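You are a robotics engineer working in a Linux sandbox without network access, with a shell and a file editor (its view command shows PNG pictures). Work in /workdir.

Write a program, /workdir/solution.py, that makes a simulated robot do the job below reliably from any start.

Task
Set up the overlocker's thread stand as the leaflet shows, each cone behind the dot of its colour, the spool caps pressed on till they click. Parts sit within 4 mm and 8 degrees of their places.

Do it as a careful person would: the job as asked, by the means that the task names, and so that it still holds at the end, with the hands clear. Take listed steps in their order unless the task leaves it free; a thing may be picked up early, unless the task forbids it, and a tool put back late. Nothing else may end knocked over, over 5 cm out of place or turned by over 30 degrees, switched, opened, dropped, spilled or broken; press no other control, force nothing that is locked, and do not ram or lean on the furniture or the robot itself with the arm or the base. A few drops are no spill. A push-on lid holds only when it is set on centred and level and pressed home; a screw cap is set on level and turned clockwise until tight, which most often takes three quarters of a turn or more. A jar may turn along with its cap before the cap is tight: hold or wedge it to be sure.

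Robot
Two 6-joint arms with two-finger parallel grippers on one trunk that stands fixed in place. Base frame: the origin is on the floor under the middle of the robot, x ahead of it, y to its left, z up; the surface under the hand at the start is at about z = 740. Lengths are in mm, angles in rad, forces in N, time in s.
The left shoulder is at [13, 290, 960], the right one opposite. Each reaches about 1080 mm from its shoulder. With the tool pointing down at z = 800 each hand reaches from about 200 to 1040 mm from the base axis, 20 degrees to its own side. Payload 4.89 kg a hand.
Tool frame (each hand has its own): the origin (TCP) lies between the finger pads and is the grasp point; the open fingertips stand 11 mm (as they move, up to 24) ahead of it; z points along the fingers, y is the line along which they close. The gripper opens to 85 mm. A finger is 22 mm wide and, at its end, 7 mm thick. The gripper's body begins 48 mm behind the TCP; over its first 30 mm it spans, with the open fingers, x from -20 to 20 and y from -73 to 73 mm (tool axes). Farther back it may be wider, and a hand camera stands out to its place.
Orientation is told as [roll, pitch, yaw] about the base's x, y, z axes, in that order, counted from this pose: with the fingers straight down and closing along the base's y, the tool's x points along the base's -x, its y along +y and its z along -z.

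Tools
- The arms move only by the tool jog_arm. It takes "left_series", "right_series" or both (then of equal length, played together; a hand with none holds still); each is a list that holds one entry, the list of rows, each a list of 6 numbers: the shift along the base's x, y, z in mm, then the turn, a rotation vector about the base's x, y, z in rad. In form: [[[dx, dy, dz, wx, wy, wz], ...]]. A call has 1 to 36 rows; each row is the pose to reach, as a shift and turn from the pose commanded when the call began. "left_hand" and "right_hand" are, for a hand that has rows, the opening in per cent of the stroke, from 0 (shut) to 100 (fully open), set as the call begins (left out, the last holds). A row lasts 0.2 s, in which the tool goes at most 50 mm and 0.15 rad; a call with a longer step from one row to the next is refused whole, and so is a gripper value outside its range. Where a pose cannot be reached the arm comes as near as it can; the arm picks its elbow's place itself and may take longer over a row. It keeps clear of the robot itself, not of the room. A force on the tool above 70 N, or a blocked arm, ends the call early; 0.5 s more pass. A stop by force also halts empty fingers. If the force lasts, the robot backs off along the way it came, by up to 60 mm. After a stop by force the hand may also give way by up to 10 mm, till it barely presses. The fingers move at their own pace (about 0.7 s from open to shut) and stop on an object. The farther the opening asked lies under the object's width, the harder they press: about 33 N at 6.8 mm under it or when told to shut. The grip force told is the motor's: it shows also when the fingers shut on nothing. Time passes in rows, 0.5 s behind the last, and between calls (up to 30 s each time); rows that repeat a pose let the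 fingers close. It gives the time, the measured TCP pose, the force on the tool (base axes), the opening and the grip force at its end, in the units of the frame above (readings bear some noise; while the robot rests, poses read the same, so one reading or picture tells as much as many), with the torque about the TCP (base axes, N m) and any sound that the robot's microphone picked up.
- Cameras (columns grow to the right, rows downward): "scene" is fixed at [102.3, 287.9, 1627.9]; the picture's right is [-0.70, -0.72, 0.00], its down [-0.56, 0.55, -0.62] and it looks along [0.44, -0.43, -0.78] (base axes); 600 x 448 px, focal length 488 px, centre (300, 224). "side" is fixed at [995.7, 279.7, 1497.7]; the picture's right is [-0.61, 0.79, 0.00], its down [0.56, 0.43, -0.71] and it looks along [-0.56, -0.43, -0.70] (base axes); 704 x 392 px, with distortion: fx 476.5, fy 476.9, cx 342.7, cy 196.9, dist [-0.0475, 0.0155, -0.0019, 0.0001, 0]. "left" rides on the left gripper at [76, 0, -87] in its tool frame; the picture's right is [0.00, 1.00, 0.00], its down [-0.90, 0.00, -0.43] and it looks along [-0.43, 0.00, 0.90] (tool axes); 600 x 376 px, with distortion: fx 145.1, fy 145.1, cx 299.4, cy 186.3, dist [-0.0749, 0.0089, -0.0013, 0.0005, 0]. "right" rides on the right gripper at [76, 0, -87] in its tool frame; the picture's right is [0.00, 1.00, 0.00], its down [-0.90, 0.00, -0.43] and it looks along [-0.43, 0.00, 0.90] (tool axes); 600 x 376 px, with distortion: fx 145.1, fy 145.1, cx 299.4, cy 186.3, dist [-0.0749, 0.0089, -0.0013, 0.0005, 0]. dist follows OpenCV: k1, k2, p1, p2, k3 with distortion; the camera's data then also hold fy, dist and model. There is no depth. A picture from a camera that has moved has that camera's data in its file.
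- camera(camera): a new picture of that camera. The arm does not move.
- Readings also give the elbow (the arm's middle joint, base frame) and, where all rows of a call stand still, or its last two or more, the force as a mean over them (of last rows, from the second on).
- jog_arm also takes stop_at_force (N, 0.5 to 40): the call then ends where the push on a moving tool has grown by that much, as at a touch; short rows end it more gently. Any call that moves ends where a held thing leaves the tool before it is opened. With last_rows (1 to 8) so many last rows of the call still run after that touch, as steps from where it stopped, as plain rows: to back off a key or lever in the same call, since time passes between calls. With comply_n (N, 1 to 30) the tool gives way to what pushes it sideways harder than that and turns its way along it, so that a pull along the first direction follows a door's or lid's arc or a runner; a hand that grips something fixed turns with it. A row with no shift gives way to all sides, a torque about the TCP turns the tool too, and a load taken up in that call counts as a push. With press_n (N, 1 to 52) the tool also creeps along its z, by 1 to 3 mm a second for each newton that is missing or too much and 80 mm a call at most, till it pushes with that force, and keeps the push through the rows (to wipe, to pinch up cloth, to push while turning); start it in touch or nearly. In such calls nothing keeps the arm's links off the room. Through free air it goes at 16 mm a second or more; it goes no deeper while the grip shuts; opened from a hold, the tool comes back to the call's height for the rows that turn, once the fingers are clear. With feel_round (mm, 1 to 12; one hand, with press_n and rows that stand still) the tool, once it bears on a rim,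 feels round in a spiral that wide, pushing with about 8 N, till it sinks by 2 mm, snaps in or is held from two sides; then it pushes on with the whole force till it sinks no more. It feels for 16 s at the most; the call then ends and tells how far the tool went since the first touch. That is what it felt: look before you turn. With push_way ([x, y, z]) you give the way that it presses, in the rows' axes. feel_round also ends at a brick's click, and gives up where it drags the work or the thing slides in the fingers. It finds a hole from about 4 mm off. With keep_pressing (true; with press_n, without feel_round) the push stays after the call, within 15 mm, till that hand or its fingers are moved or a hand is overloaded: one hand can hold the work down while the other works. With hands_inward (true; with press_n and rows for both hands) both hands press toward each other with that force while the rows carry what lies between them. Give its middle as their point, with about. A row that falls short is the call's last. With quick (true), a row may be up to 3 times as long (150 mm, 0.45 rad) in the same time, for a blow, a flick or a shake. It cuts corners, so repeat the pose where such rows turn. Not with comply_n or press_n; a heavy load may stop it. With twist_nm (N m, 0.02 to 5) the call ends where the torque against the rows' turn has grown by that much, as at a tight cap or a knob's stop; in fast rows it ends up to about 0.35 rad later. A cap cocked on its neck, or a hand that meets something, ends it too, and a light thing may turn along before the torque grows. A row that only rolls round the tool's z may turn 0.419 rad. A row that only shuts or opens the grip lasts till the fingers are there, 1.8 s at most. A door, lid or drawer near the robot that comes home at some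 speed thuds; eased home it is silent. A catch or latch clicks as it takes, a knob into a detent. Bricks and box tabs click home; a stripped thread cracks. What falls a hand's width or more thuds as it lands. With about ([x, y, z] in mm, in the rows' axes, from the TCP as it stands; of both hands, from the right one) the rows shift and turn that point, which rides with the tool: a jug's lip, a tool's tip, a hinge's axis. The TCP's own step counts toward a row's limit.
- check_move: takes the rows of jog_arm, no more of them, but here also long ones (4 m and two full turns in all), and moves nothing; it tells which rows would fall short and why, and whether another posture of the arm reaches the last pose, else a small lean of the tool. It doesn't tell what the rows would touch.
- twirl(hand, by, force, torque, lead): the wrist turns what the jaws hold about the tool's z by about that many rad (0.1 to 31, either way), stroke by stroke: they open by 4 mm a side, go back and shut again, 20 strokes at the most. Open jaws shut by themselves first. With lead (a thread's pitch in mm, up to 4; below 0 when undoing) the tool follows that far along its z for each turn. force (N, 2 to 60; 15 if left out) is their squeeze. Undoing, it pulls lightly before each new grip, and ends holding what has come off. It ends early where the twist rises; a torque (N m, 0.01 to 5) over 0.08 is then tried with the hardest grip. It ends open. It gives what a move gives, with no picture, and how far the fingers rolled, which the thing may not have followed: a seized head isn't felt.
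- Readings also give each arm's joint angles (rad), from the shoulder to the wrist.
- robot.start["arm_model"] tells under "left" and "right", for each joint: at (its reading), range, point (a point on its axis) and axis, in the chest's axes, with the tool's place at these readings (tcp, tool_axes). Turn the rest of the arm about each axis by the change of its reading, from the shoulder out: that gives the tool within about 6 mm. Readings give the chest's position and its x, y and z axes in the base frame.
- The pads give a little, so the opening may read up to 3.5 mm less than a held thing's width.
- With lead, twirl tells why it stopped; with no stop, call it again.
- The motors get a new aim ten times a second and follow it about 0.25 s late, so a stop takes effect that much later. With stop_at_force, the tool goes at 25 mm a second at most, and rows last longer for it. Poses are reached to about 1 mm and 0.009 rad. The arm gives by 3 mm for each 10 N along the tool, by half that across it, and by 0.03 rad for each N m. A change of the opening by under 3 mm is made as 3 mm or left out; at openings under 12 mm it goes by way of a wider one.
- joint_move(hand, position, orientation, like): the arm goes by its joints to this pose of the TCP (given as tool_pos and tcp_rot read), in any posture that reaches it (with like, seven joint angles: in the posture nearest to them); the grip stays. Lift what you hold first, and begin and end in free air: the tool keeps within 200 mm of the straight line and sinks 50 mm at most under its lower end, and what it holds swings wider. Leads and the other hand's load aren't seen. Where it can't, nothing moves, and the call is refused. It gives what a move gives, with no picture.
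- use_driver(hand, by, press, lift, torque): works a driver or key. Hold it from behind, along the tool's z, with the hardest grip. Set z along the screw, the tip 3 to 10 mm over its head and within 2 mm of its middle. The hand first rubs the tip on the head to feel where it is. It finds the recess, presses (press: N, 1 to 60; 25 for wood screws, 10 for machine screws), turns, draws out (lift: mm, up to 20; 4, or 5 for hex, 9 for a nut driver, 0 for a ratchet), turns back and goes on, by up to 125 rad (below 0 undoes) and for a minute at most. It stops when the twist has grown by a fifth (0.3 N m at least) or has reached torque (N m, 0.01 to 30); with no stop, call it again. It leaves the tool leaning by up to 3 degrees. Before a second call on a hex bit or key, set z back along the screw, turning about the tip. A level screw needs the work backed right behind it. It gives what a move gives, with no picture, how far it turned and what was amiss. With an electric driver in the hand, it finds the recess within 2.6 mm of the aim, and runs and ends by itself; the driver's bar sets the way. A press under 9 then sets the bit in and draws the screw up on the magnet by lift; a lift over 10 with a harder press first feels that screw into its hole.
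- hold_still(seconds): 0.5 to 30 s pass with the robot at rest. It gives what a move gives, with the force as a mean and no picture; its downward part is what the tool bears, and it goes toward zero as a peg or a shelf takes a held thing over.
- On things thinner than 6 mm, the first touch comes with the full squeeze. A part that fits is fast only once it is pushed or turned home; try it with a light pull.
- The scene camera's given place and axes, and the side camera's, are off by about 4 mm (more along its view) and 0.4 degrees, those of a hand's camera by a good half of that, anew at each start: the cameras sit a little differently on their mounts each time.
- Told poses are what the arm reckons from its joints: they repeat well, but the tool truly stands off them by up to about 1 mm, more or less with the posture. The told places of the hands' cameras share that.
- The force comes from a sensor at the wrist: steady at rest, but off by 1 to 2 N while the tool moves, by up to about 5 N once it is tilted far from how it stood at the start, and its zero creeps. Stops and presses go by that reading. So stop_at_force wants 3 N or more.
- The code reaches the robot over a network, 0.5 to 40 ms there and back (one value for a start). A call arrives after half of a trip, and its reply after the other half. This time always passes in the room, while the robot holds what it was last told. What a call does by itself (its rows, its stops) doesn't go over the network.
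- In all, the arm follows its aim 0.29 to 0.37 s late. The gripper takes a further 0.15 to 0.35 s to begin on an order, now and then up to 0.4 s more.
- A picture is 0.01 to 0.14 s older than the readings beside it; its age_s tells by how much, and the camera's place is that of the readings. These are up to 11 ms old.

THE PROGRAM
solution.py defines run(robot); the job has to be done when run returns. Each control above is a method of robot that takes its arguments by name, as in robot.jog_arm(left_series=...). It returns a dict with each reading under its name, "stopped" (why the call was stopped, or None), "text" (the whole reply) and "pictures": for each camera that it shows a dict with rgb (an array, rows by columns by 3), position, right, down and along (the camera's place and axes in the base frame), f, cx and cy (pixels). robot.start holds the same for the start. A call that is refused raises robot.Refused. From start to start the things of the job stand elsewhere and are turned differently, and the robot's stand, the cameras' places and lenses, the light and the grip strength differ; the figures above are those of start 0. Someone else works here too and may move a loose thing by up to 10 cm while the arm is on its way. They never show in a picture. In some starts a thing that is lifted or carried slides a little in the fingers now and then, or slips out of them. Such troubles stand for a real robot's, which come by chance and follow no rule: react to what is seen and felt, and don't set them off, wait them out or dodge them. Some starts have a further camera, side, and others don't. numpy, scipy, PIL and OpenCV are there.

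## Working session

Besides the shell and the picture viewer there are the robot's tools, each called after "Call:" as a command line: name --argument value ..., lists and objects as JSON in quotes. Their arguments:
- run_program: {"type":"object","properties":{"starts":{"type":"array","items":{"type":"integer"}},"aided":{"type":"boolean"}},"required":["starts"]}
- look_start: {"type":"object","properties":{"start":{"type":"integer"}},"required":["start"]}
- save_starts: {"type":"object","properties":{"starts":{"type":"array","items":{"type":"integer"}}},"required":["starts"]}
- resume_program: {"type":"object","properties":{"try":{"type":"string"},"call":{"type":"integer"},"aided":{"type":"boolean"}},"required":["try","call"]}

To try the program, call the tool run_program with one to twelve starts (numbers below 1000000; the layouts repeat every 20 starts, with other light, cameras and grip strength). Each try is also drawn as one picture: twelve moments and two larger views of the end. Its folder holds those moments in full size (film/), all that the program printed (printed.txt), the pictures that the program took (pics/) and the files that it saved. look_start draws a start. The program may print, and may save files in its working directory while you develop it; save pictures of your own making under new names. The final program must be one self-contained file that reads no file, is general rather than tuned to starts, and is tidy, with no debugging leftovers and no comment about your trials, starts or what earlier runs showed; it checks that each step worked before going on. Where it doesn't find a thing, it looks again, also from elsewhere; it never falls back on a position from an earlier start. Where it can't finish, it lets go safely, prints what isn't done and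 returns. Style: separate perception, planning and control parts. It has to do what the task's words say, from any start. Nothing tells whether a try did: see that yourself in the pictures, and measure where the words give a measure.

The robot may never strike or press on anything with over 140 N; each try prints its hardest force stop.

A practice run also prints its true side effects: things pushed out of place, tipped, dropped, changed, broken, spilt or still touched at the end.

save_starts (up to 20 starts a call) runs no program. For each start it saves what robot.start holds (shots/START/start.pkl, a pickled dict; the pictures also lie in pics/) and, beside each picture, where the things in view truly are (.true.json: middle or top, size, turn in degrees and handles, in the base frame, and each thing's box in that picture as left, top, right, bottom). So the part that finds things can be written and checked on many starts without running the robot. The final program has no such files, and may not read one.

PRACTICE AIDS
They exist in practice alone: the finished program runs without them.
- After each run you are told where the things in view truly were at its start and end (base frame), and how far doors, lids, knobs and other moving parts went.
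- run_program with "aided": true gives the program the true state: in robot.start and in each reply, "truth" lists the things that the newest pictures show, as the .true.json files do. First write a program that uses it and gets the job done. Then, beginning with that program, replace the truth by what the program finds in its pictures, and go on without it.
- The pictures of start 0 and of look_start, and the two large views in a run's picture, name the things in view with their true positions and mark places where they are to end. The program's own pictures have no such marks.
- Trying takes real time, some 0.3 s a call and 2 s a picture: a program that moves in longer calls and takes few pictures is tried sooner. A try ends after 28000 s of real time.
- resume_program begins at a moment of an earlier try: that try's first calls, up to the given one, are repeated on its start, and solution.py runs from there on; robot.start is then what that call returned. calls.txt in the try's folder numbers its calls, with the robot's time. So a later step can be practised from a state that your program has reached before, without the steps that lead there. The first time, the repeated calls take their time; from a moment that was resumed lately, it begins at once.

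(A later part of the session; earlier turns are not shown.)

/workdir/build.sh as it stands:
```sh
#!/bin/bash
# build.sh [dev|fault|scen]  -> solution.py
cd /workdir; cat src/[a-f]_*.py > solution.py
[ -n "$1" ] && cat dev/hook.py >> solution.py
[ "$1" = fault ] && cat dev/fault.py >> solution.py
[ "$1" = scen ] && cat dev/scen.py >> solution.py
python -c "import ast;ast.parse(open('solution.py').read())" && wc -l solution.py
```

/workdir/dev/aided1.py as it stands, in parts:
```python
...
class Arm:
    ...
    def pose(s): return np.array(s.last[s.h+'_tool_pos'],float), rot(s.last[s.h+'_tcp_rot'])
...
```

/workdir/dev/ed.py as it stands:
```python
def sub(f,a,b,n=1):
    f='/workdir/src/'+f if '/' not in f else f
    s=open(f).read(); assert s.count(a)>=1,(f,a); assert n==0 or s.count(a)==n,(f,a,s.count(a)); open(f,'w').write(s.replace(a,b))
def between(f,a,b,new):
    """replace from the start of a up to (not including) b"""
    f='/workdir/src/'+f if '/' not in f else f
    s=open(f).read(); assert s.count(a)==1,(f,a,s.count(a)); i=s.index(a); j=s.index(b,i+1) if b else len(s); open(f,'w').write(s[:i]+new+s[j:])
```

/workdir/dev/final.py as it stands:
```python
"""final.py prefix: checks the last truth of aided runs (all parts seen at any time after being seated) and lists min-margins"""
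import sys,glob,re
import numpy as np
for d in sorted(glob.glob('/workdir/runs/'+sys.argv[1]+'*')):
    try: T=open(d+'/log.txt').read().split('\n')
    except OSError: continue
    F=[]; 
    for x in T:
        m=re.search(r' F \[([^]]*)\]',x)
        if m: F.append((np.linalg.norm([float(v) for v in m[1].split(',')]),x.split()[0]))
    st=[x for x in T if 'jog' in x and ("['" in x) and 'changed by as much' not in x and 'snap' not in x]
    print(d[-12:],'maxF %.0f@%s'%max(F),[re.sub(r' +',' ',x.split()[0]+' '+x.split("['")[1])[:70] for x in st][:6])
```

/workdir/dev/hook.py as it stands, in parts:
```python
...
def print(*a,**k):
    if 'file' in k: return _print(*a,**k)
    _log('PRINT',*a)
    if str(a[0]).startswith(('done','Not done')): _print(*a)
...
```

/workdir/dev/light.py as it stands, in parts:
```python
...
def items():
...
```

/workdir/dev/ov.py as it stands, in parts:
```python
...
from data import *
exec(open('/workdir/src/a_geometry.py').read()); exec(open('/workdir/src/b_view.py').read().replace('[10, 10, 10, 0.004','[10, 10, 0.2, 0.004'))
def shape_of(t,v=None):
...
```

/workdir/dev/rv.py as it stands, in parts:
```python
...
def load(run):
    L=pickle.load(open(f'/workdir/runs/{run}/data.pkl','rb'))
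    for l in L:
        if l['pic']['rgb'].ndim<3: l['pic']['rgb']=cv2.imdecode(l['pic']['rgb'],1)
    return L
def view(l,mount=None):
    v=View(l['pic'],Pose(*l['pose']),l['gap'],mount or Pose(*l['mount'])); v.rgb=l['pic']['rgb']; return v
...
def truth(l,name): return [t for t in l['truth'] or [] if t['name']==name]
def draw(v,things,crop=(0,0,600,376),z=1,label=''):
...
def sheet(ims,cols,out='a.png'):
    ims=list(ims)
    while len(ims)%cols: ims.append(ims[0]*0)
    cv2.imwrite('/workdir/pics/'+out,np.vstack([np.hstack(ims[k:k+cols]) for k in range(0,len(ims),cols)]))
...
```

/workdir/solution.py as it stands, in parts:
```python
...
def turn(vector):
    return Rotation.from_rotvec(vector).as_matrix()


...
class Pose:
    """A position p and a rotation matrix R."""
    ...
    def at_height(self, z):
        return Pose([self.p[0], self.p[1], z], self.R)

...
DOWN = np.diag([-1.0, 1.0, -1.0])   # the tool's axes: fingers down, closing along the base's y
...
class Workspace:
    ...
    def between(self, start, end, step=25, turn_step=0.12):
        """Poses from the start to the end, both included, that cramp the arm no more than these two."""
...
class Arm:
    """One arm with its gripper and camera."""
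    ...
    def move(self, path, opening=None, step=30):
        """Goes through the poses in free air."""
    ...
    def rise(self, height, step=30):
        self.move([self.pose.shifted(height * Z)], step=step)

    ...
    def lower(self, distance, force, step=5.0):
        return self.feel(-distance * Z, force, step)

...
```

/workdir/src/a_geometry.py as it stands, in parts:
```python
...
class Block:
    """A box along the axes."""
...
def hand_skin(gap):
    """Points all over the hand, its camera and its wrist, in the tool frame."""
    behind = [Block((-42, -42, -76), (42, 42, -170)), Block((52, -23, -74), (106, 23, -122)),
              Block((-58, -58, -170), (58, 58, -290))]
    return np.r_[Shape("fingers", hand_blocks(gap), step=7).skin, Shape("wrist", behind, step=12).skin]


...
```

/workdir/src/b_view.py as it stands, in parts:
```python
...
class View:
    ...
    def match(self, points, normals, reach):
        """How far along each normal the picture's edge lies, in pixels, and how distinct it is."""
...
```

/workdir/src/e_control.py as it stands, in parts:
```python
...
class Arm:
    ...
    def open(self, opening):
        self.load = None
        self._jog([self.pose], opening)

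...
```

```bash
cd /workdir && cp pics/a.png pics/b.png; cat > /tmp/g.py <<'E'
exec(open('dev/rv.py').read())
ims=[]
for r,I in (('031_start500',(73,74)),('031_start509',(73,74)),('031_start505',(79,80))):
    L=load(r)
    for i in I:
        ims.append(draw(view(L[i]),[],(200,120,400,340),2.5,f'{r} {i} gap {L[i]["gap"]}'))
        print(r,i,L[i]['pose'][0],[(t['centre'],t['tilt']) for t in truth(L[i],'overlocker cone')])
sheet(ims[0::2]+ims[1::2],3)
E
python /tmp/g.py
```

```text
031_start500 73 [395.4  70.5 804.9] [([395.0, 70.0, 782.0], 0), ([537.0, -107.0, 810.0], 0), ([537.0, -172.0, 810.0], 0), ([537.0, -235.0, 810.0], 0)]
031_start500 74 [536.8 -42.9 927.1] [([536.0, -30.0, 885.0], 11), ([537.0, -107.0, 810.0], 0), ([537.0, -172.0, 810.0], 0), ([537.0, -235.0, 810.0], 0)]
031_start509 73 [286.5 280.2 804.7] [([287.0, 280.0, 782.0], 0), ([435.0, 85.0, 810.0], 0), ([436.0, 20.0, 810.0], 0), ([436.0, -43.0, 810.0], 0)]
031_start509 74 [434.7 148.7 926.4] [([435.0, 149.0, 886.0], 0), ([435.0, 85.0, 810.0], 0), ([436.0, 20.0, 810.0], 0), ([436.0, -43.0, 810.0], 0)]
031_start505 79 [395.1 169.5 805.3] [([395.0, 170.0, 782.0], 0), ([536.0, -7.0, 810.0], 0), ([537.0, -72.0, 810.0], 0), ([537.0, -136.0, 810.0], 0)]
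031_start505 80 [536.7  55.8 928. ] [([536.0, 70.0, 886.0], 10), ([536.0, -7.0, 810.0], 0), ([537.0, -72.0, 810.0], 0), ([537.0, -136.0, 810.0], 0)]
```

View /workdir/pics/b.png

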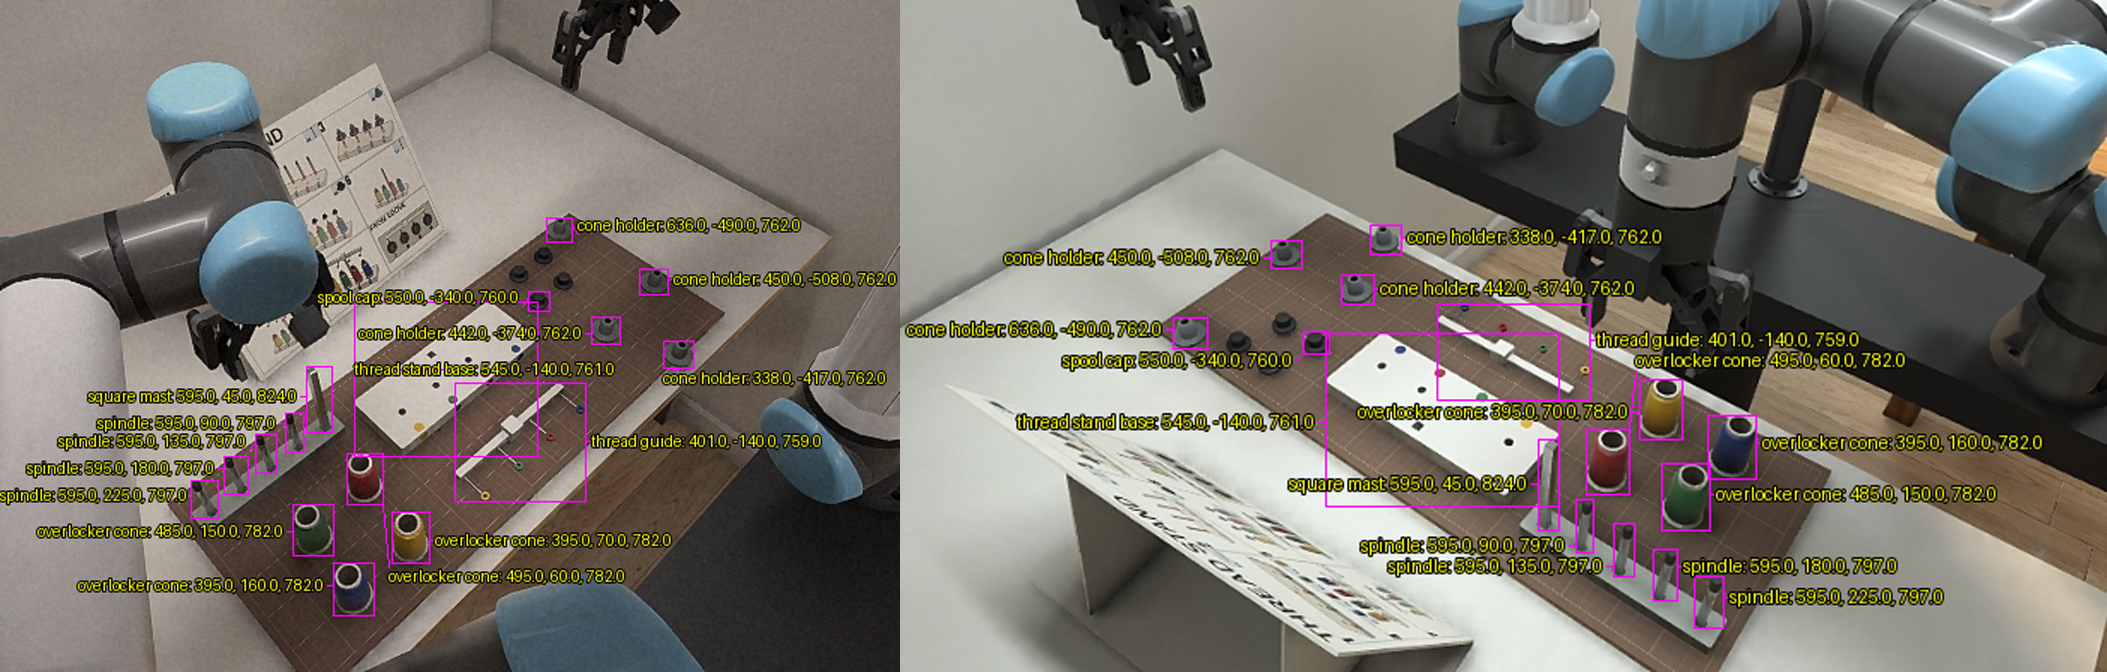

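```bash
cd /workdir && grep -H "PRINT.*shifted in the" runs/0*/log.txt | cut -c1-140; echo; for f in $(grep -L FAULT runs/0[123]*/log.txt); do grep -H "PRINT.*slipped" $f | cut -c1-130; done; cat > /tmp/g.py <<'E'
import glob,re,numpy as np,collections
# slides as measured over the seat, by truth: z error of the held part as picked
S=collections.defaultdict(list)
for f in sorted(glob.glob('runs/02[234]*/log.txt')+glob.glob('runs/031*/log.txt')):
    for l in open(f):
        m=re.match(r'\S+ measure_load \[View, ([a-z ]+)@.*?\(err \[([^]]*)\] tilt (\d+)\)',l)
        if m: S[m[1]].append(float(m[2].split()[2]))
for k,v in S.items(): v=np.array(v); print(k,len(v),'>1.5:',np.sort(v[v>1.8]))
E
python /tmp/g.py
```

```text
runs/016_start206/log.txt:754.8 PRINT blue cone at -96 mm along the base: the blue cone has shifted in the fingers
runs/023_start313/log.txt:270.8 PRINT cone holder at +96 mm along the base: the cone holder has shifted in the fingers
runs/025_start410/log.txt:534.8 PRINT red cone at -32 mm along the base: the red cone has shifted in the fingers
runs/031_start500/log.txt:493.2 PRINT yellow cone at +96 mm along the base: the yellow cone has shifted in the fingers
runs/031_start505/log.txt:527.1 PRINT yellow cone at +96 mm along the base: the yellow cone has shifted in the fingers
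runs/031_start509/log.txt:502.9 PRINT yellow cone at +96 mm along the base: the yellow cone has shifted in the fingers

runs/012_start0/log.txt:545.1 PRINT spool cap at +32 mm along the base: the spool cap slipped out of the right hand
runs/012_start2/log.txt:701.3 PRINT cone holder at +32 mm along the base: the cone holder slipped out of the right hand
runs/015_start111/log.txt:706.7 PRINT thread guide at +0 mm along the base: the thread guide slipped out of the left hand
runs/022_start306/log.txt:436.2 PRINT cone holder at -96 mm along the base: the cone holder slipped out of the fingers
runs/023_start308/log.txt:156.8 PRINT spindle at -32 mm along the base: the spindle slipped out of the fingers
runs/023_start309/log.txt:479.8 PRINT yellow cone at +96 mm along the base: the yellow cone slipped out of the fingers
runs/023_start312/log.txt:730.7 PRINT thread guide at +0 mm along the base: the thread guide slipped out of the fingers
runs/023_start313/log.txt:545.5 PRINT yellow cone at +96 mm along the base: the yellow cone slipped out of the fingers
runs/024_start315/log.txt:479.3 PRINT red cone at -32 mm along the base: the red cone slipped out of the fingers
runs/024_start317/log.txt:130.2 PRINT spindle at -96 mm along the base: the spindle slipped out of the fingers
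runs/024_start318/log.txt:407.9 PRINT blue cone at -96 mm along the base: the blue cone slipped out of the fingers
runs/031_start507/log.txt:458.5 PRINT red cone at -32 mm along the base: the red cone slipped out of the fingers
spindle 141 >1.5: [1.9 1.9 2.4]
cone holder 132 >1.5: []
blue cone 33 >1.5: [2.  2.1 4.9 4.9 5.5]
red cone 33 >1.5: [3.2 3.3 5.4 5.9]
green cone 33 >1.5: [2. 2.]
yellow cone 33 >1.5: []
spool cap 132 >1.5: [121.3 121.4 121.4 121.6 121.6 121.7 121.7 121.8 121.8 121.8 121.8 121.8
 121.8 121.9 121.9 122.  122.  122.  122.  122.  122.1 122.1 122.1 122.1
 122.1 122.1 122.1 122.1 122.2 122.2 122.2 122.2 122.2 122.2 122.2 122.2
 122.3 122.3 122.3 122.3 122.3 122.3 122.3 122.3 122.4 122.4 122.4 122.4
 122.4 122.4 122.4 122.5 122.5 122.5 122.5 122.5 122.5 122.5 122.6 122.6
 122.6 122.6 122.6 122.6 122.7 122.7 122.7 122.7 122.7 122.7 122.7 122.7
 122.7 122.8 122.8 122.8 122.8 122.8 122.9 122.9 122.9 122.9 122.9 122.9
 123.  123.  123.  123.1 123.1 123.2 123.3 123.3 123.4 123.4 123.4 123.4
 123.4 123.6 124. ]
mast 34 >1.5: [2.3]
thread guide 33 >1.5: [ 5.4 14.9]
```

```bash
cd /workdir && cat src/[a-f]_*.py > solution.py && cat >> solution.py <<'E'

def run(robot):
    arm=Arm(robot,'left')
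    m=[t for t in robot.start['truth'] if t['name']=='square mast'][0]['centre']
    top=m[2]+75
    arm.move([arm.pose.at_height(1000)],40)
    for yaw in (-1.571,-1.18,-0.785,-0.39,0,0.785,1.571):
        out=[]
        R=turn(yaw*Z)@DOWN
        for d in (35,43,50,57,65,75,90,110,125):
            p=Pose((m[0],m[1]-d,top+35),R)
            arm.move(arm.workspace.between(arm.pose.at_height(top+35),p))
            hit=arm.lower(35+97,4)
            out.append((d,round(top-arm.pose.p[2]) if hit else None))
            arm.rise(top+35-arm.pose.p[2])
        print(yaw,'dir in tool',np.round(R.T@Y,2),out)
E
```

```text
(no output)
```

Call:
run_program --starts '[0]' --aided true

```text
start 0: the program ran to its end; ended at 581 s after 190 calls; force stops 0; side effects: none; picture: runs/032_start0/film.png
truly, at the start (base frame, mm): thread stand base middle [545.0, -140.0, 761.0], turned -90.0 degrees; spindle middle [595.0, 225.0, 797.0], turned -90.0 degrees; cone holder middle [338.0, -417.0, 762.0], turned -74.0 degrees; overlocker cone middle [395.0, 70.0, 782.0], turned -90.0 degrees; spindle middle [595.0, 180.0, 797.0], turned -90.0 degrees; cone holder middle [450.0, -508.0, 762.0], turned 163.0 degrees; overlocker cone middle [485.0, 150.0, 782.0], turned -90.0 degrees; spindle middle [595.0, 135.0, 797.0], turned -90.0 degrees; cone holder middle [636.0, -490.0, 762.0], turned 180.0 degrees; overlocker cone middle [495.0, 60.0, 782.0], turned -90.0 degrees; spindle middle [595.0, 90.0, 797.0], turned -90.0 degrees; cone holder middle [442.0, -374.0, 762.0], turned -170.0 degrees; overlocker cone middle [395.0, 160.0, 782.0], turned -90.0 degrees; square mast middle [595.0, 45.0, 824.0], turned -90.0 degrees; thread guide middle [401.0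, -140.0, 759.0], turned -90.0 degrees; spool cap middle [550.0, -340.0, 760.0], turned -90.0 degrees
truly, at the end (base frame, mm): thread stand base middle [545.0, -140.0, 761.0], turned -90.0 degrees; spindle middle [595.0, 225.0, 797.0], turned -90.0 degrees; cone holder middle [338.0, -417.0, 762.0], turned -74.0 degrees; overlocker cone middle [395.0, 70.0, 782.0], turned -90.0 degrees; spindle middle [595.0, 180.0, 797.0], turned -90.0 degrees; cone holder middle [450.0, -508.0, 762.0], turned 163.0 degrees; overlocker cone middle [485.0, 150.0, 782.0], turned -90.0 degrees; spindle middle [595.0, 135.0, 797.0], turned -90.0 degrees; cone holder middle [636.0, -490.0, 762.0], turned -180.0 degrees; overlocker cone middle [495.0, 60.0, 782.0], turned -90.0 degrees; spindle middle [595.0, 90.0, 797.0], turned -90.0 degrees; cone holder middle [442.0, -374.0, 762.0], turned -170.0 degrees; overlocker cone middle [395.0, 160.0, 782.0], turned -90.0 degrees; square mast middle [590.0, 56.0, 824.0], turned -90.0 degrees; thread guide middle [401.0, -140.0, 759.0], turned -90.0 degrees; spool cap middle [550.0, -340.0, 760.0], turned -90.0 degrees
-1.571 dir in tool [ 1. -0.  0.] [(35, None), (43, None), (50, None), (57, None), (65, 92), (75, 87), (90, None), (110, None), (125, None)]
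-1.18 dir in tool [0.92 0.38 0.  ] [(35, None), (43, None), (50, None), (57, None), (65, None), (75, None), (90, None), (110, None), (125, None)]
-0.785 dir in tool [0.71 0.71 0.  ] [(35, None), (43, None), (50, None), (57, None), (65, None), (75, None), (90, None), (110, None), (125, None)]
-0.39 dir in tool [0.38 0.92 0.  ] [(35, None), (43, None), (50, None), (57, None), (65, None), (75, None), (90, None), (110, None), (125, None)]
0 dir in tool [0. 1. 0.] [(35, 23), (43, None), (50, None), (57, None), (65, None), (75, None), (90, None), (110, None), (125, None)]
0.785 dir in tool [-0.71  0.71  0.  ] [(35, None), (43, None), (50, None), (57, None), (65, None), (75, None), (90, None), (110, None), (125, None)]
1.571 dir in tool [-1. -0.  0.] [(35, None), (43, None), (50, None), (57, None), (65, None), (75, None), (90, None), (110, None), (125, None)]
```

```bash
cd /workdir && cat src/[a-f]_*.py > solution.py && cat >> solution.py <<'E'

def run(robot):
    arm=Arm(robot,'left')
    def mast():
        t=[t for t in robot.camera(camera='left')['truth'] if t['name']=='square mast']
        return t and (t[0]['centre'],t[0]['tilt'])
    m=[t for t in robot.start['truth'] if t['name']=='square mast'][0]['centre']
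    top=m[2]+75
    arm.move([arm.pose.at_height(1000)],40)
    for yaw in (1.571,1.3,1.0,0.6,1.85,2.15,-1.571):
        out=[]
        R=turn(yaw*Z)@DOWN
        for d in (62,56,52,46,40,34,29)[yaw<0:]:
            p=Pose((m[0],m[1]-d,top+35),R)
            arm.move(arm.workspace.between(arm.pose.at_height(top+35),p))
            hit=arm.lower(35+97,3)
            out.append((d,round(top-arm.pose.p[2]) if hit else None))
            arm.rise(top+35-arm.pose.p[2])
        print(yaw,'dir in tool',np.round(R.T@Y,2),out,mast())
E
```

```text
(no output)
```

Call:
run_program --starts '[0]' --aided true

```text
start 0: the program ran to its end; ended at 442 s after 152 calls; force stops 0; side effects: none; picture: runs/033_start0/film.png
truly, at the start (base frame, mm): thread stand base middle [545.0, -140.0, 761.0], turned -90.0 degrees; spindle middle [595.0, 225.0, 797.0], turned -90.0 degrees; cone holder middle [338.0, -417.0, 762.0], turned -74.0 degrees; overlocker cone middle [395.0, 70.0, 782.0], turned -90.0 degrees; spindle middle [595.0, 180.0, 797.0], turned -90.0 degrees; cone holder middle [450.0, -508.0, 762.0], turned 163.0 degrees; overlocker cone middle [485.0, 150.0, 782.0], turned -90.0 degrees; spindle middle [595.0, 135.0, 797.0], turned -90.0 degrees; cone holder middle [636.0, -490.0, 762.0], turned 180.0 degrees; overlocker cone middle [495.0, 60.0, 782.0], turned -90.0 degrees; spindle middle [595.0, 90.0, 797.0], turned -90.0 degrees; cone holder middle [442.0, -374.0, 762.0], turned -170.0 degrees; overlocker cone middle [395.0, 160.0, 782.0], turned -90.0 degrees; square mast middle [595.0, 45.0, 824.0], turned -90.0 degrees; thread guide middle [401.0, -140.0, 759.0], turned -90.0 degrees; spool cap middle [550.0, -340.0, 760.0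], turned -90.0 degrees
truly, at the end (base frame, mm): thread stand base middle [545.0, -140.0, 761.0], turned -90.0 degrees; spindle middle [595.0, 225.0, 797.0], turned -90.0 degrees; cone holder middle [338.0, -417.0, 762.0], turned -74.0 degrees; overlocker cone middle [395.0, 70.0, 782.0], turned -90.0 degrees; spindle middle [595.0, 180.0, 797.0], turned -90.0 degrees; cone holder middle [450.0, -508.0, 762.0], turned 163.0 degrees; overlocker cone middle [485.0, 150.0, 782.0], turned -90.0 degrees; spindle middle [595.0, 135.0, 797.0], turned -90.0 degrees; cone holder middle [636.0, -490.0, 762.0], turned -180.0 degrees; overlocker cone middle [495.0, 60.0, 782.0], turned -90.0 degrees; spindle middle [595.0, 90.0, 797.0], turned -90.0 degrees; cone holder middle [442.0, -374.0, 762.0], turned -170.0 degrees; overlocker cone middle [395.0, 160.0, 782.0], turned -90.0 degrees; square mast middle [606.0, 45.0, 824.0], turned -90.0 degrees; thread guide middle [401.0, -140.0, 759.0], turned -90.0 degrees; spool cap middle [550.0, -340.0, 760.0], turned -90.0 degrees
1.571 dir in tool [-1. -0.  0.] [(62, None), (56, 84), (52, 84), (46, 84), (40, 84), (34, 83), (29, 83)] ([602.0, 45.0, 824.0], 5)
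1.3 dir in tool [-0.96  0.27  0.  ] [(62, None), (56, None), (52, 84), (46, 85), (40, 85), (34, 84), (29, 84)] ([606.0, 45.0, 824.0], 10)
1.0 dir in tool [-0.84  0.54  0.  ] [(62, None), (56, None), (52, 84), (46, 84), (40, 85), (34, 85), (29, 84)] ([606.0, 45.0, 824.0], 10)
0.6 dir in tool [-0.56  0.83  0.  ] [(62, None), (56, None), (52, None), (46, None), (40, 86), (34, 84), (29, 85)] ([606.0, 45.0, 824.0], 10)
1.85 dir in tool [-0.96 -0.28  0.  ] [(62, None), (56, None), (52, None), (46, None), (40, None), (34, None), (29, None)] ([606.0, 45.0, 824.0], 10)
2.15 dir in tool [-0.84 -0.55  0.  ] [(62, None), (56, None), (52, None), (46, None), (40, None), (34, None), (29, 18)] ([606.0, 45.0, 824.0], 10)
-1.571 dir in tool [ 1. -0.  0.] [(56, None), (52, None), (46, None), (40, None), (34, None), (29, None)] ([606.0, 45.0, 824.0], 10)
```

```bash
cd /workdir && cat > /tmp/e.py <<'E'
exec(open('dev/ed.py').read())
sub('a_geometry.py','''              Block((-58, -58, -170), (58, 58, -290))]''','''              Block((-55, -18, -81), (-42, 18, -130)), Block((-58, -58, -170), (58, 58, -290))]''')
sub('a_geometry.py','Points all over the hand, its camera and its wrist, in the tool frame.','Points all over the hand, its camera, its cable box and its wrist, in the tool frame.')
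E
python /tmp/e.py; ./build.sh dev
```

```text
2321 solution.py
```

Call:
run_program --starts '[510,511,512,513,514,515,516,517,518,519]' --aided true

```text
start 510: the program ran to its end; ended at 636 s after 395 calls; force stops 0; side effects: none; picture: runs/034_start510/film.png
truly, at the start (base frame, mm): thread stand base middle [445.0, 10.0, 761.0], turned -90.0 degrees; spindle middle [495.0, 375.0, 797.0], turned -90.0 degrees; cone holder middle [388.0, -209.0, 762.0], turned 135.0 degrees; overlocker cone middle [295.0, 220.0, 782.0], turned -90.0 degrees; spindle middle [495.0, 330.0, 797.0], turned -90.0 degrees; cone holder middle [346.0, -368.0, 762.0], turned 54.0 degrees; overlocker cone middle [368.0, 300.0, 782.0], turned -165.0 degrees; spindle middle [495.0, 285.0, 797.0], turned -90.0 degrees; cone holder middle [544.0, -354.0, 762.0], turned -9.0 degrees; overlocker cone middle [395.0, 210.0, 782.0], turned -90.0 degrees; spindle middle [495.0, 240.0, 797.0], turned -90.0 degrees; cone holder middle [433.0, -329.0, 762.0], turned -116.0 degrees; overlocker cone middle [295.0, 310.0, 782.0], turned -90.0 degrees; square mast middle [495.0, 195.0, 824.0], turned -90.0 degrees; thread guide middle [303.0, 52.0, 759.0], turned -85.0 degrees; spool cap middle [450.0, -190.0, 760.0], turned -90.0 degrees
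truly, at the end (base frame, mm): thread stand base middle [445.0, 10.0, 761.0], turned -90.0 degrees; spindle middle [437.0, -86.0, 803.0], turned -91.0 degrees; cone holder middle [437.0, -86.0, 786.0], turned 105.0 degrees; overlocker cone middle [437.0, 106.0, 810.0], turned -90.0 degrees; spindle middle [437.0, -22.0, 803.0], turned -90.0 degrees; cone holder middle [437.0, 106.0, 786.0], turned 25.0 degrees; overlocker cone middle [437.0, 42.0, 810.0], turned -165.0 degrees; spindle middle [437.0, 42.0, 803.0], turned -90.0 degrees; cone holder middle [437.0, 42.0, 786.0], turned 22.0 degrees; overlocker cone middle [437.0, -22.0, 810.0], turned -90.0 degrees; spindle middle [437.0, 106.0, 803.0], turned -91.0 degrees; cone holder middle [437.0, -22.0, 786.0], turned -145.0 degrees; overlocker cone middle [438.0, -86.0, 810.0], turned -120.0 degrees; square mast middle [481.0, 10.0, 830.0], turned -90.0 degrees; thread guide middle [462.0, 10.0, 899.0], turned -91.0 degrees; spool cap middle [437.0, -86.0, 848.0], turned -76.0 degrees
done 18/18 clock 636 cpu 56 calls 395 pics 102 taps {}

start 511: the program ran to its end; ended at 734 s after 455 calls; force stops 0; side effects: none; picture: runs/034_start511/film.png
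truly, at the start (base frame, mm): thread stand base middle [545.0, -40.0, 761.0], turned -90.0 degrees; spindle middle [595.0, 325.0, 797.0], turned -90.0 degrees; cone holder middle [413.0, -278.0, 762.0], turned 174.0 degrees; overlocker cone middle [395.0, 170.0, 782.0], turned -90.0 degrees; spindle middle [595.0, 280.0, 797.0], turned -90.0 degrees; cone holder middle [402.0, -345.0, 762.0], turned -176.0 degrees; overlocker cone middle [485.0, 250.0, 782.0], turned -90.0 degrees; spindle middle [595.0, 235.0, 797.0], turned -90.0 degrees; cone holder middle [674.0, -272.0, 758.0], turned 89.0 degrees; overlocker cone middle [495.0, 160.0, 782.0], turned -90.0 degrees; spindle middle [595.0, 190.0, 797.0], turned -90.0 degrees; cone holder middle [464.0, -391.0, 762.0], turned 80.0 degrees; overlocker cone middle [395.0, 260.0, 782.0], turned -90.0 degrees; square mast middle [595.0, 145.0, 824.0], turned -90.0 degrees; thread guide middle [401.0, -40.0, 759.0], turned -90.0 degrees; spool cap middle [536.0, -252.0, 760.0], turned -101.0 degrees
truly, at the end (base frame, mm): thread stand base middle [545.0, -40.0, 761.0], turned -90.0 degrees; spindle middle [537.0, -136.0, 803.0], turned -90.0 degrees; cone holder middle [538.0, -72.0, 786.0], turned 159.0 degrees; overlocker cone middle [538.0, 56.0, 810.0], turned -90.0 degrees; spindle middle [537.0, -72.0, 803.0], turned -91.0 degrees; cone holder middle [538.0, -8.0, 786.0], turned 170.0 degrees; overlocker cone middle [538.0, -8.0, 810.0], turned -90.0 degrees; spindle middle [537.0, -8.0, 803.0], turned -89.0 degrees; cone holder middle [538.0, -136.0, 786.0], turned 169.0 degrees; overlocker cone middle [538.0, -72.0, 810.0], turned -90.0 degrees; spindle middle [537.0, 56.0, 803.0], turned -90.0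 degrees; cone holder middle [538.0, 56.0, 786.0], turned 65.0 degrees; overlocker cone middle [538.0, -136.0, 810.0], turned -90.0 degrees; square mast middle [581.0, -40.0, 830.0], turned -90.0 degrees; thread guide middle [562.0, -40.0, 899.0], turned -91.0 degrees; spool cap middle [537.0, -136.0, 848.0], turned -116.0 degrees
done 18/18 clock 734 cpu 65 calls 455 pics 116 taps {}

start 512: the program ran to its end; ended at 719 s after 436 calls; force stops 0; side effects: none; picture: runs/034_start512/film.png
truly, at the start (base frame, mm): thread stand base middle [495.0, -90.0, 761.0], turned -90.0 degrees; spindle middle [545.0, 275.0, 797.0], turned -90.0 degrees; cone holder middle [408.0, -440.0, 762.0], turned 138.0 degrees; overlocker cone middle [345.0, 120.0, 782.0], turned -90.0 degrees; spindle middle [545.0, 230.0, 797.0], turned -90.0 degrees; cone holder middle [335.0, -457.0, 762.0], turned -15.0 degrees; overlocker cone middle [435.0, 200.0, 782.0], turned -90.0 degrees; spindle middle [545.0, 185.0, 797.0], turned -90.0 degrees; cone holder middle [425.0, -290.0, 762.0], turned -90.0 degrees; overlocker cone middle [445.0, 110.0, 782.0], turned -90.0 degrees; spindle middle [545.0, 140.0, 797.0], turned -90.0 degrees; cone holder middle [584.0, -465.0, 762.0], turned 65.0 degrees; overlocker cone middle [345.0, 210.0, 782.0], turned -90.0 degrees; square mast middle [545.0, 95.0, 824.0], turned -90.0 degrees; thread guide middle [353.0, -60.0, 759.0], turned -118.0 degrees; spool cap middle [500.0, -290.0, 760.0], turned -90.0 degrees
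truly, at the end (base frame, mm): thread stand base middle [495.0, -90.0, 761.0], turned -90.0 degrees; spindle middle [487.0, -186.0, 803.0], turned -90.0 degrees; cone holder middle [487.0, -122.0, 786.0], turned 138.0 degrees; overlocker cone middle [487.0, 6.0, 810.0], turned -90.0 degrees; spindle middle [487.0, -122.0, 803.0], turned -90.0 degrees; cone holder middle [487.0, 6.0, 786.0], turned -31.0 degrees; overlocker cone middle [488.0, -58.0, 810.0], turned -90.0 degrees; spindle middle [487.0, -58.0, 803.0], turned -90.0 degrees; cone holder middle [488.0, -186.0, 786.0], turned -90.0 degrees; overlocker cone middle [487.0, -122.0, 810.0], turned -89.0 degrees; spindle middle [487.0, 6.0, 803.0], turned -90.0 degrees; cone holder middle [487.0, -58.0, 786.0], turned 66.0 degrees; overlocker cone middle [488.0, -186.0, 810.0], turned -90.0 degrees; square mast middle [531.0, -90.0, 830.0], turned -91.0 degrees; thread guide middle [512.0, -90.0, 899.0], turned -90.0 degrees; spool cap middle [487.0, -186.0, 848.0], turned -90.0 degrees
done 18/18 clock 719 cpu 68 calls 436 pics 110 taps {}

start 513: the program ran to its end; ended at 672 s after 404 calls; force stops 0; side effects: none; picture: runs/034_start513/film.png
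truly, at the start (base frame, mm): thread stand base middle [495.0, -90.0, 761.0], turned -90.0 degrees; spindle middle [545.0, 275.0, 797.0], turned -90.0 degrees; cone holder middle [486.0, -434.0, 762.0], turned 69.0 degrees; overlocker cone middle [345.0, 120.0, 782.0], turned -90.0 degrees; spindle middle [545.0, 230.0, 797.0], turned -90.0 degrees; cone holder middle [388.0, -364.0, 762.0], turned -108.0 degrees; overlocker cone middle [435.0, 200.0, 782.0], turned -90.0 degrees; spindle middle [545.0, 185.0, 797.0], turned -90.0 degrees; cone holder middle [294.0, -314.0, 762.0], turned 91.0 degrees; overlocker cone middle [427.0, 92.0, 782.0], turned -34.0 degrees; spindle middle [545.0, 140.0, 797.0], turned -90.0 degrees; cone holder middle [374.0, -462.0, 762.0], turned 139.0 degrees; overlocker cone middle [345.0, 210.0, 782.0], turned -90.0 degrees; square mast middle [545.0, 95.0, 824.0], turned -90.0 degrees; thread guide middle [351.0, -90.0, 759.0], turned -90.0 degrees; spool cap middle [500.0, -290.0, 760.0], turned -90.0 degrees
truly, at the end (base frame, mm): thread stand base middle [495.0, -90.0, 761.0], turned -90.0 degrees; spindle middle [488.0, -186.0, 803.0], turned -90.0 degrees; cone holder middle [487.0, -58.0, 786.0], turned 84.0 degrees; overlocker cone middle [487.0, 6.0, 810.0], turned -90.0 degrees; spindle middle [488.0, -122.0, 803.0], turned -90.0 degrees; cone holder middle [488.0, -185.0, 786.0], turned -84.0 degrees; overlocker cone middle [486.0, -58.0, 810.0], turned -90.0 degrees; spindle middle [487.0, -58.0, 803.0], turned -90.0 degrees; cone holder middle [487.0, -122.0, 786.0], turned 137.0 degrees; overlocker cone middle [488.0, -122.0, 810.0], turned -34.0 degrees; spindle middle [487.0, 6.0, 803.0], turned -89.0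 degrees; cone holder middle [487.0, 6.0, 786.0], turned 166.0 degrees; overlocker cone middle [488.0, -185.0, 810.0], turned -90.0 degrees; square mast middle [531.0, -90.0, 830.0], turned -90.0 degrees; thread guide middle [512.0, -90.0, 899.0], turned -90.0 degrees; spool cap middle [488.0, -186.0, 848.0], turned -75.0 degrees
done 18/18 clock 672 cpu 56 calls 404 pics 102 taps {}

start 514: the program ran to its end; ended at 745 s after 451 calls; force stops 0; side effects: none; picture: runs/034_start514/film.png
truly, at the start (base frame, mm): thread stand base middle [570.0, -59.0, 761.0], turned -88.0 degrees; spindle middle [648.0, 320.0, 797.0], turned -90.0 degrees; cone holder middle [540.0, -403.0, 762.0], turned -122.0 degrees; overlocker cone middle [447.0, 166.0, 782.0], turned -90.0 degrees; spindle middle [647.0, 275.0, 797.0], turned -90.0 degrees; cone holder middle [406.0, -391.0, 762.0], turned 41.0 degrees; overlocker cone middle [573.0, 250.0, 782.0], turned -59.0 degrees; spindle middle [647.0, 230.0, 797.0], turned -90.0 degrees; cone holder middle [377.0, -286.0, 760.0], turned -176.0 degrees; overlocker cone middle [547.0, 156.0, 782.0], turned -90.0 degrees; spindle middle [647.0, 185.0, 797.0], turned -90.0 degrees; cone holder middle [702.0, -381.0, 762.0], turned -5.0 degrees; overlocker cone middle [438.0, 251.0, 782.0], turned -47.0 degrees; square mast middle [647.0, 140.0, 824.0], turned -90.0 degrees; thread guide middle [451.0, -44.0, 759.0], turned -90.0 degrees; spool cap middle [600.0, -245.0, 760.0], turned -90.0 degrees
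truly, at the end (base frame, mm): thread stand base middle [570.0, -59.0, 761.0], turned -88.0 degrees; spindle middle [565.0, -156.0, 803.0], turned -91.0 degrees; cone holder middle [563.0, -92.0, 786.0], turned -106.0 degrees; overlocker cone middle [559.0, 37.0, 810.0], turned -91.0 degrees; spindle middle [563.0, -92.0, 803.0], turned -92.0 degrees; cone holder middle [559.0, 37.0, 786.0], turned 26.0 degrees; overlocker cone middle [561.0, -27.0, 810.0], turned -59.0 degrees; spindle middle [561.0, -27.0, 803.0], turned -91.0 degrees; cone holder middle [565.0, -156.0, 786.0], turned -110.0 degrees; overlocker cone middle [563.0, -91.0, 810.0], turned -91.0 degrees; spindle middle [559.0, 37.0, 803.0], turned -90.0 degrees; cone holder middle [561.0, -27.0, 786.0], turned 85.0 degrees; overlocker cone middle [565.0, -155.0, 810.0], turned -47.0 degrees; square mast middle [606.0, -59.0, 830.0], turned -88.0 degrees; thread guide middle [587.0, -59.0, 899.0], turned -88.0 degrees; spool cap middle [565.0, -156.0, 848.0], turned -121.0 degrees
done 18/18 clock 745 cpu 67 calls 451 pics 116 taps {}

start 515: the program ran to its end; ended at 706 s after 436 calls; force stops 0; side effects: none; picture: runs/034_start515/film.png
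truly, at the start (base frame, mm): thread stand base middle [545.0, 60.0, 761.0], turned -90.0 degrees; spindle middle [595.0, 425.0, 797.0], turned -90.0 degrees; cone holder middle [327.0, -235.0, 760.0], turned -132.0 degrees; overlocker cone middle [395.0, 270.0, 782.0], turned -90.0 degrees; spindle middle [595.0, 380.0, 797.0], turned -90.0 degrees; cone holder middle [456.0, -316.0, 762.0], turned 118.0 degrees; overlocker cone middle [520.0, 333.0, 782.0], turned 18.0 degrees; spindle middle [595.0, 335.0, 797.0], turned -90.0 degrees; cone holder middle [613.0, -316.0, 762.0], turned 65.0 degrees; overlocker cone middle [495.0, 260.0, 782.0], turned -90.0 degrees; spindle middle [595.0, 290.0, 797.0], turned -90.0 degrees; cone holder middle [434.0, -165.0, 762.0], turned -117.0 degrees; overlocker cone middle [416.0, 350.0, 782.0], turned 75.0 degrees; square mast middle [595.0, 245.0, 824.0], turned -90.0 degrees; thread guide middle [401.0, 60.0, 759.0], turned -90.0 degrees; spool cap middle [550.0, -140.0, 760.0], turned -90.0 degrees
truly, at the end (base frame, mm): thread stand base middle [545.0, 60.0, 761.0], turned -90.0 degrees; spindle middle [537.0, -36.0, 803.0], turned -90.0 degrees; cone holder middle [538.0, 28.0, 786.0], turned -44.0 degrees; overlocker cone middle [538.0, 156.0, 810.0], turned -90.0 degrees; spindle middle [537.0, 28.0, 803.0], turned -90.0 degrees; cone holder middle [537.0, 156.0, 786.0], turned 83.0 degrees; overlocker cone middle [538.0, 92.0, 810.0], turned 17.0 degrees; spindle middle [537.0, 92.0, 803.0], turned -89.0 degrees; cone holder middle [538.0, 92.0, 786.0], turned 67.0 degrees; overlocker cone middle [538.0, 28.0, 810.0], turned -89.0 degrees; spindle middle [537.0, 156.0, 803.0], turned -89.0 degrees; cone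 holder middle [537.0, -36.0, 786.0], turned -115.0 degrees; overlocker cone middle [537.0, -36.0, 810.0], turned 75.0 degrees; square mast middle [580.0, 60.0, 830.0], turned -90.0 degrees; thread guide middle [559.0, 60.0, 899.0], turned -90.0 degrees; spool cap middle [537.0, -36.0, 848.0], turned -90.0 degrees
done 18/18 clock 706 cpu 59 calls 436 pics 109 taps {'spindle': 2}

start 516: the program ran to its end; ended at 776 s after 467 calls; force stops 0; side effects: none; picture: runs/034_start516/film.png
truly, at the start (base frame, mm): thread stand base middle [545.0, 10.0, 761.0], turned -90.0 degrees; spindle middle [595.0, 375.0, 797.0], turned -90.0 degrees; cone holder middle [326.0, -225.0, 759.0], turned 107.0 degrees; overlocker cone middle [395.0, 220.0, 782.0], turned -90.0 degrees; spindle middle [595.0, 330.0, 797.0], turned -90.0 degrees; cone holder middle [447.0, -368.0, 762.0], turned 109.0 degrees; overlocker cone middle [485.0, 300.0, 782.0], turned -90.0 degrees; spindle middle [595.0, 285.0, 797.0], turned -90.0 degrees; cone holder middle [329.0, -308.0, 761.0], turned 30.0 degrees; overlocker cone middle [495.0, 210.0, 782.0], turned -90.0 degrees; spindle middle [595.0, 240.0, 797.0], turned -90.0 degrees; cone holder middle [406.0, -231.0, 762.0], turned -113.0 degrees; overlocker cone middle [386.0, 295.0, 782.0], turned 17.0 degrees; square mast middle [595.0, 195.0, 824.0], turned -90.0 degrees; thread guide middle [433.0, -1.0, 759.0], turned -84.0 degrees; spool cap middle [550.0, -190.0, 760.0], turned -90.0 degrees
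truly, at the end (base frame, mm): thread stand base middle [545.0, 10.0, 761.0], turned -90.0 degrees; spindle middle [537.0, -86.0, 803.0], turned -91.0 degrees; cone holder middle [538.0, -22.0, 786.0], turned -128.0 degrees; overlocker cone middle [538.0, 107.0, 810.0], turned -90.0 degrees; spindle middle [537.0, -22.0, 803.0], turned -141.0 degrees; cone holder middle [538.0, 106.0, 786.0], turned 125.0 degrees; overlocker cone middle [538.0, 43.0, 810.0], turned -90.0 degrees; spindle middle [537.0, 42.0, 803.0], turned -91.0 degrees; cone holder middle [538.0, 42.0, 786.0], turned 144.0 degrees; overlocker cone middle [538.0, -22.0, 810.0], turned -90.0 degrees; spindle middle [537.0, 106.0, 803.0], turned -89.0 degrees; cone holder middle [538.0, -86.0, 786.0], turned -83.0 degrees; overlocker cone middle [538.0, -85.0, 810.0], turned 16.0 degrees; square mast middle [581.0, 10.0, 830.0], turned -91.0 degrees; thread guide middle [562.0, 10.0, 899.0], turned -90.0 degrees; spool cap middle [537.0, -86.0, 848.0], turned -60.0 degrees
done 18/18 clock 776 cpu 62 calls 467 pics 115 taps {}

start 517: the program ran to its end; ended at 734 s after 438 calls; force stops 0; side effects: none; picture: runs/034_start517/film.png
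truly, at the start (base frame, mm): thread stand base middle [695.0, -40.0, 761.0], turned -90.0 degrees; spindle middle [745.0, 325.0, 797.0], turned -90.0 degrees; cone holder middle [610.0, -321.0, 762.0], turned -146.0 degrees; overlocker cone middle [545.0, 170.0, 782.0], turned -90.0 degrees; spindle middle [745.0, 280.0, 797.0], turned -90.0 degrees; cone holder middle [489.0, -379.0, 762.0], turned -105.0 degrees; overlocker cone middle [635.0, 250.0, 782.0], turned -90.0 degrees; spindle middle [745.0, 235.0, 797.0], turned -90.0 degrees; cone holder middle [475.0, -297.0, 759.0], turned -66.0 degrees; overlocker cone middle [645.0, 160.0, 782.0], turned -90.0 degrees; spindle middle [745.0, 190.0, 797.0], turned -90.0 degrees; cone holder middle [694.0, -410.0, 762.0], turned 40.0 degrees; overlocker cone middle [526.0, 273.0, 782.0], turned 1.0 degrees; square mast middle [745.0, 145.0, 824.0], turned -90.0 degrees; thread guide middle [582.0, -9.0, 759.0], turned -80.0 degrees; spool cap middle [700.0, -240.0, 760.0], turned -90.0 degrees
truly, at the end (base frame, mm): thread stand base middle [695.0, -40.0, 761.0], turned -90.0 degrees; spindle middle [687.0, -136.0, 803.0], turned -91.0 degrees; cone holder middle [687.0, -72.0, 786.0], turned -162.0 degrees; overlocker cone middle [687.0, 57.0, 810.0], turned -91.0 degrees; spindle middle [687.0, -72.0, 803.0], turned -90.0 degrees; cone holder middle [687.0, 56.0, 786.0], turned -91.0 degrees; overlocker cone middle [687.0, -7.0, 810.0], turned -90.0 degrees; spindle middle [687.0, -8.0, 803.0], turned -89.0 degrees; cone holder middle [687.0, -136.0, 786.0], turned 54.0 degrees; overlocker cone middle [687.0, -72.0, 810.0], turned -90.0 degrees; spindle middle [687.0, 56.0, 803.0], turned -90.0 degrees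; cone holder middle [687.0, -8.0, 786.0], turned 63.0 degrees; overlocker cone middle [687.0, -136.0, 810.0], turned 1.0 degrees; square mast middle [731.0, -40.0, 830.0], turned -91.0 degrees; thread guide middle [712.0, -40.0, 899.0], turned -90.0 degrees; spool cap middle [687.0, -136.0, 848.0], turned -90.0 degrees
done 18/18 clock 734 cpu 68 calls 438 pics 115 taps {}

start 518: the program ran to its end; ended at 681 s after 397 calls; force stops 0; side effects: none; picture: runs/034_start518/film.png
truly, at the start (base frame, mm): thread stand base middle [545.0, -90.0, 761.0], turned -90.0 degrees; spindle middle [595.0, 275.0, 797.0], turned -90.0 degrees; cone holder middle [466.0, -296.0, 762.0], turned 139.0 degrees; overlocker cone middle [409.0, 137.0, 782.0], turned -125.0 degrees; spindle middle [595.0, 230.0, 797.0], turned -90.0 degrees; cone holder middle [471.0, -437.0, 762.0], turned -44.0 degrees; overlocker cone middle [485.0, 200.0, 782.0], turned -90.0 degrees; spindle middle [595.0, 185.0, 797.0], turned -90.0 degrees; cone holder middle [567.0, -442.0, 762.0], turned -74.0 degrees; overlocker cone middle [495.0, 110.0, 782.0], turned -90.0 degrees; spindle middle [595.0, 140.0, 797.0], turned -90.0 degrees; cone holder middle [357.0, -375.0, 762.0], turned 10.0 degrees; overlocker cone middle [406.0, 214.0, 782.0], turned -90.0 degrees; square mast middle [595.0, 95.0, 824.0], turned -90.0 degrees; thread guide middle [443.0, -116.0, 759.0], turned 87.0 degrees; spool cap middle [550.0, -290.0, 760.0], turned -90.0 degrees
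truly, at the end (base frame, mm): thread stand base middle [545.0, -90.0, 761.0], turned -90.0 degrees; spindle middle [537.0, -186.0, 803.0], turned -90.0 degrees; cone holder middle [537.0, -186.0, 786.0], turned 155.0 degrees; overlocker cone middle [538.0, 7.0, 810.0], turned -125.0 degrees; spindle middle [537.0, -122.0, 803.0], turned -89.0 degrees; cone holder middle [537.0, 6.0, 786.0], turned -13.0 degrees; overlocker cone middle [537.0, -57.0, 810.0], turned -90.0 degrees; spindle middle [537.0, -58.0, 803.0], turned -90.0 degrees; cone holder middle [537.0, -58.0, 786.0], turned -110.0 degrees; overlocker cone middle [537.0, -121.0, 810.0], turned -90.0 degrees; spindle middle [537.0, 6.0, 803.0], turned -91.0 degrees; cone holder middle [537.0, -122.0, 786.0], turned 40.0 degrees; overlocker cone middle [537.0, -186.0, 810.0], turned -90.0 degrees; square mast middle [581.0, -90.0, 830.0], turned -90.0 degrees; thread guide middle [561.0, -89.0, 899.0], turned -91.0 degrees; spool cap middle [537.0, -186.0, 848.0], turned -75.0 degrees
done 18/18 clock 681 cpu 55 calls 397 pics 102 taps {}

start 519: the program ran to its end; ended at 834 s after 481 calls; force stops 0; side effects: none; picture: runs/034_start519/film.png
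truly, at the start (base frame, mm): thread stand base middle [795.0, -40.0, 761.0], turned -90.0 degrees; spindle middle [845.0, 325.0, 797.0], turned -90.0 degrees; cone holder middle [804.0, -386.0, 762.0], turned -74.0 degrees; overlocker cone middle [645.0, 170.0, 782.0], turned -90.0 degrees; spindle middle [845.0, 280.0, 797.0], turned -90.0 degrees; cone holder middle [591.0, -383.0, 762.0], turned -167.0 degrees; overlocker cone middle [719.0, 245.0, 782.0], turned -22.0 degrees; spindle middle [845.0, 235.0, 797.0], turned -90.0 degrees; cone holder middle [574.0, -312.0, 759.0], turned -44.0 degrees; overlocker cone middle [745.0, 160.0, 782.0], turned -90.0 degrees; spindle middle [845.0, 190.0, 797.0], turned -90.0 degrees; cone holder middle [692.0, -341.0, 762.0], turned -164.0 degrees; overlocker cone middle [642.0, 274.0, 782.0], turned 173.0 degrees; square mast middle [845.0, 145.0, 824.0], turned -90.0 degrees; thread guide middle [651.0, -40.0, 759.0], turned -90.0 degrees; spool cap middle [800.0, -240.0, 760.0], turned -90.0 degrees
truly, at the end (base frame, mm): thread stand base middle [795.0, -40.0, 761.0], turned -90.0 degrees; spindle middle [788.0, -136.0, 803.0], turned -166.0 degrees; cone holder middle [787.0, -8.0, 786.0], turned -43.0 degrees; overlocker cone middle [788.0, 56.0, 810.0], turned -90.0 degrees; spindle middle [787.0, -72.0, 803.0], turned -91.0 degrees; cone holder middle [788.0, 56.0, 786.0], turned -129.0 degrees; overlocker cone middle [788.0, -8.0, 810.0], turned -22.0 degrees; spindle middle [787.0, -8.0, 803.0], turned -90.0 degrees; cone holder middle [788.0, -137.0, 786.0], turned 78.0 degrees; overlocker cone middle [788.0, -72.0, 810.0], turned -90.0 degrees; spindle middle [787.0, 56.0, 803.0], turned -90.0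 degrees; cone holder middle [788.0, -72.0, 786.0], turned -129.0 degrees; overlocker cone middle [788.0, -137.0, 810.0], turned 83.0 degrees; square mast middle [831.0, -40.0, 830.0], turned 90.0 degrees; thread guide middle [812.0, -40.0, 899.0], turned -90.0 degrees; spool cap middle [787.0, -136.0, 848.0], turned -75.0 degrees
done 18/18 clock 834 cpu 74 calls 481 pics 127 taps {}
```

```bash
cd /workdir; python dev/final.py 034; grep -H "PRINT\|CRASH" runs/034_*/log.txt | grep -v "done 18" | cut -c1-170
```

```text
034_start510 maxF 3@503.8 []
034_start511 maxF 3@73.2 []
034_start512 maxF 3@637.4 []
034_start513 maxF 4@593.6 []
034_start514 maxF 4@368.1 []
034_start515 maxF 4@595.7 []
034_start516 maxF 3@639.9 []
034_start517 maxF 3@663.5 []
034_start518 maxF 3@569.4 []
034_start519 maxF 4@718.9 ['302.5 stopped in row 19 (right hand): the held thing left the tool; th']
runs/034_start511/log.txt:518.7 PRINT spool cap at +96 mm along the base: the spool cap is no longer there
runs/034_start512/log.txt:399.2 PRINT red cone at -32 mm along the base: the red cone is no longer there
runs/034_start514/log.txt:378.9 PRINT cone holder at -96 mm along the base: the cone holder is no longer there
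runs/034_start517/log.txt:552.7 PRINT spool cap at +32 mm along the base: the spool cap is no longer there
runs/034_start519/log.txt:254.1 PRINT cone holder at +96 mm along the base: the cone holder is no longer there
runs/034_start519/log.txt:302.5 PRINT cone holder at +96 mm along the base: the cone holder slipped out of the fingers
```

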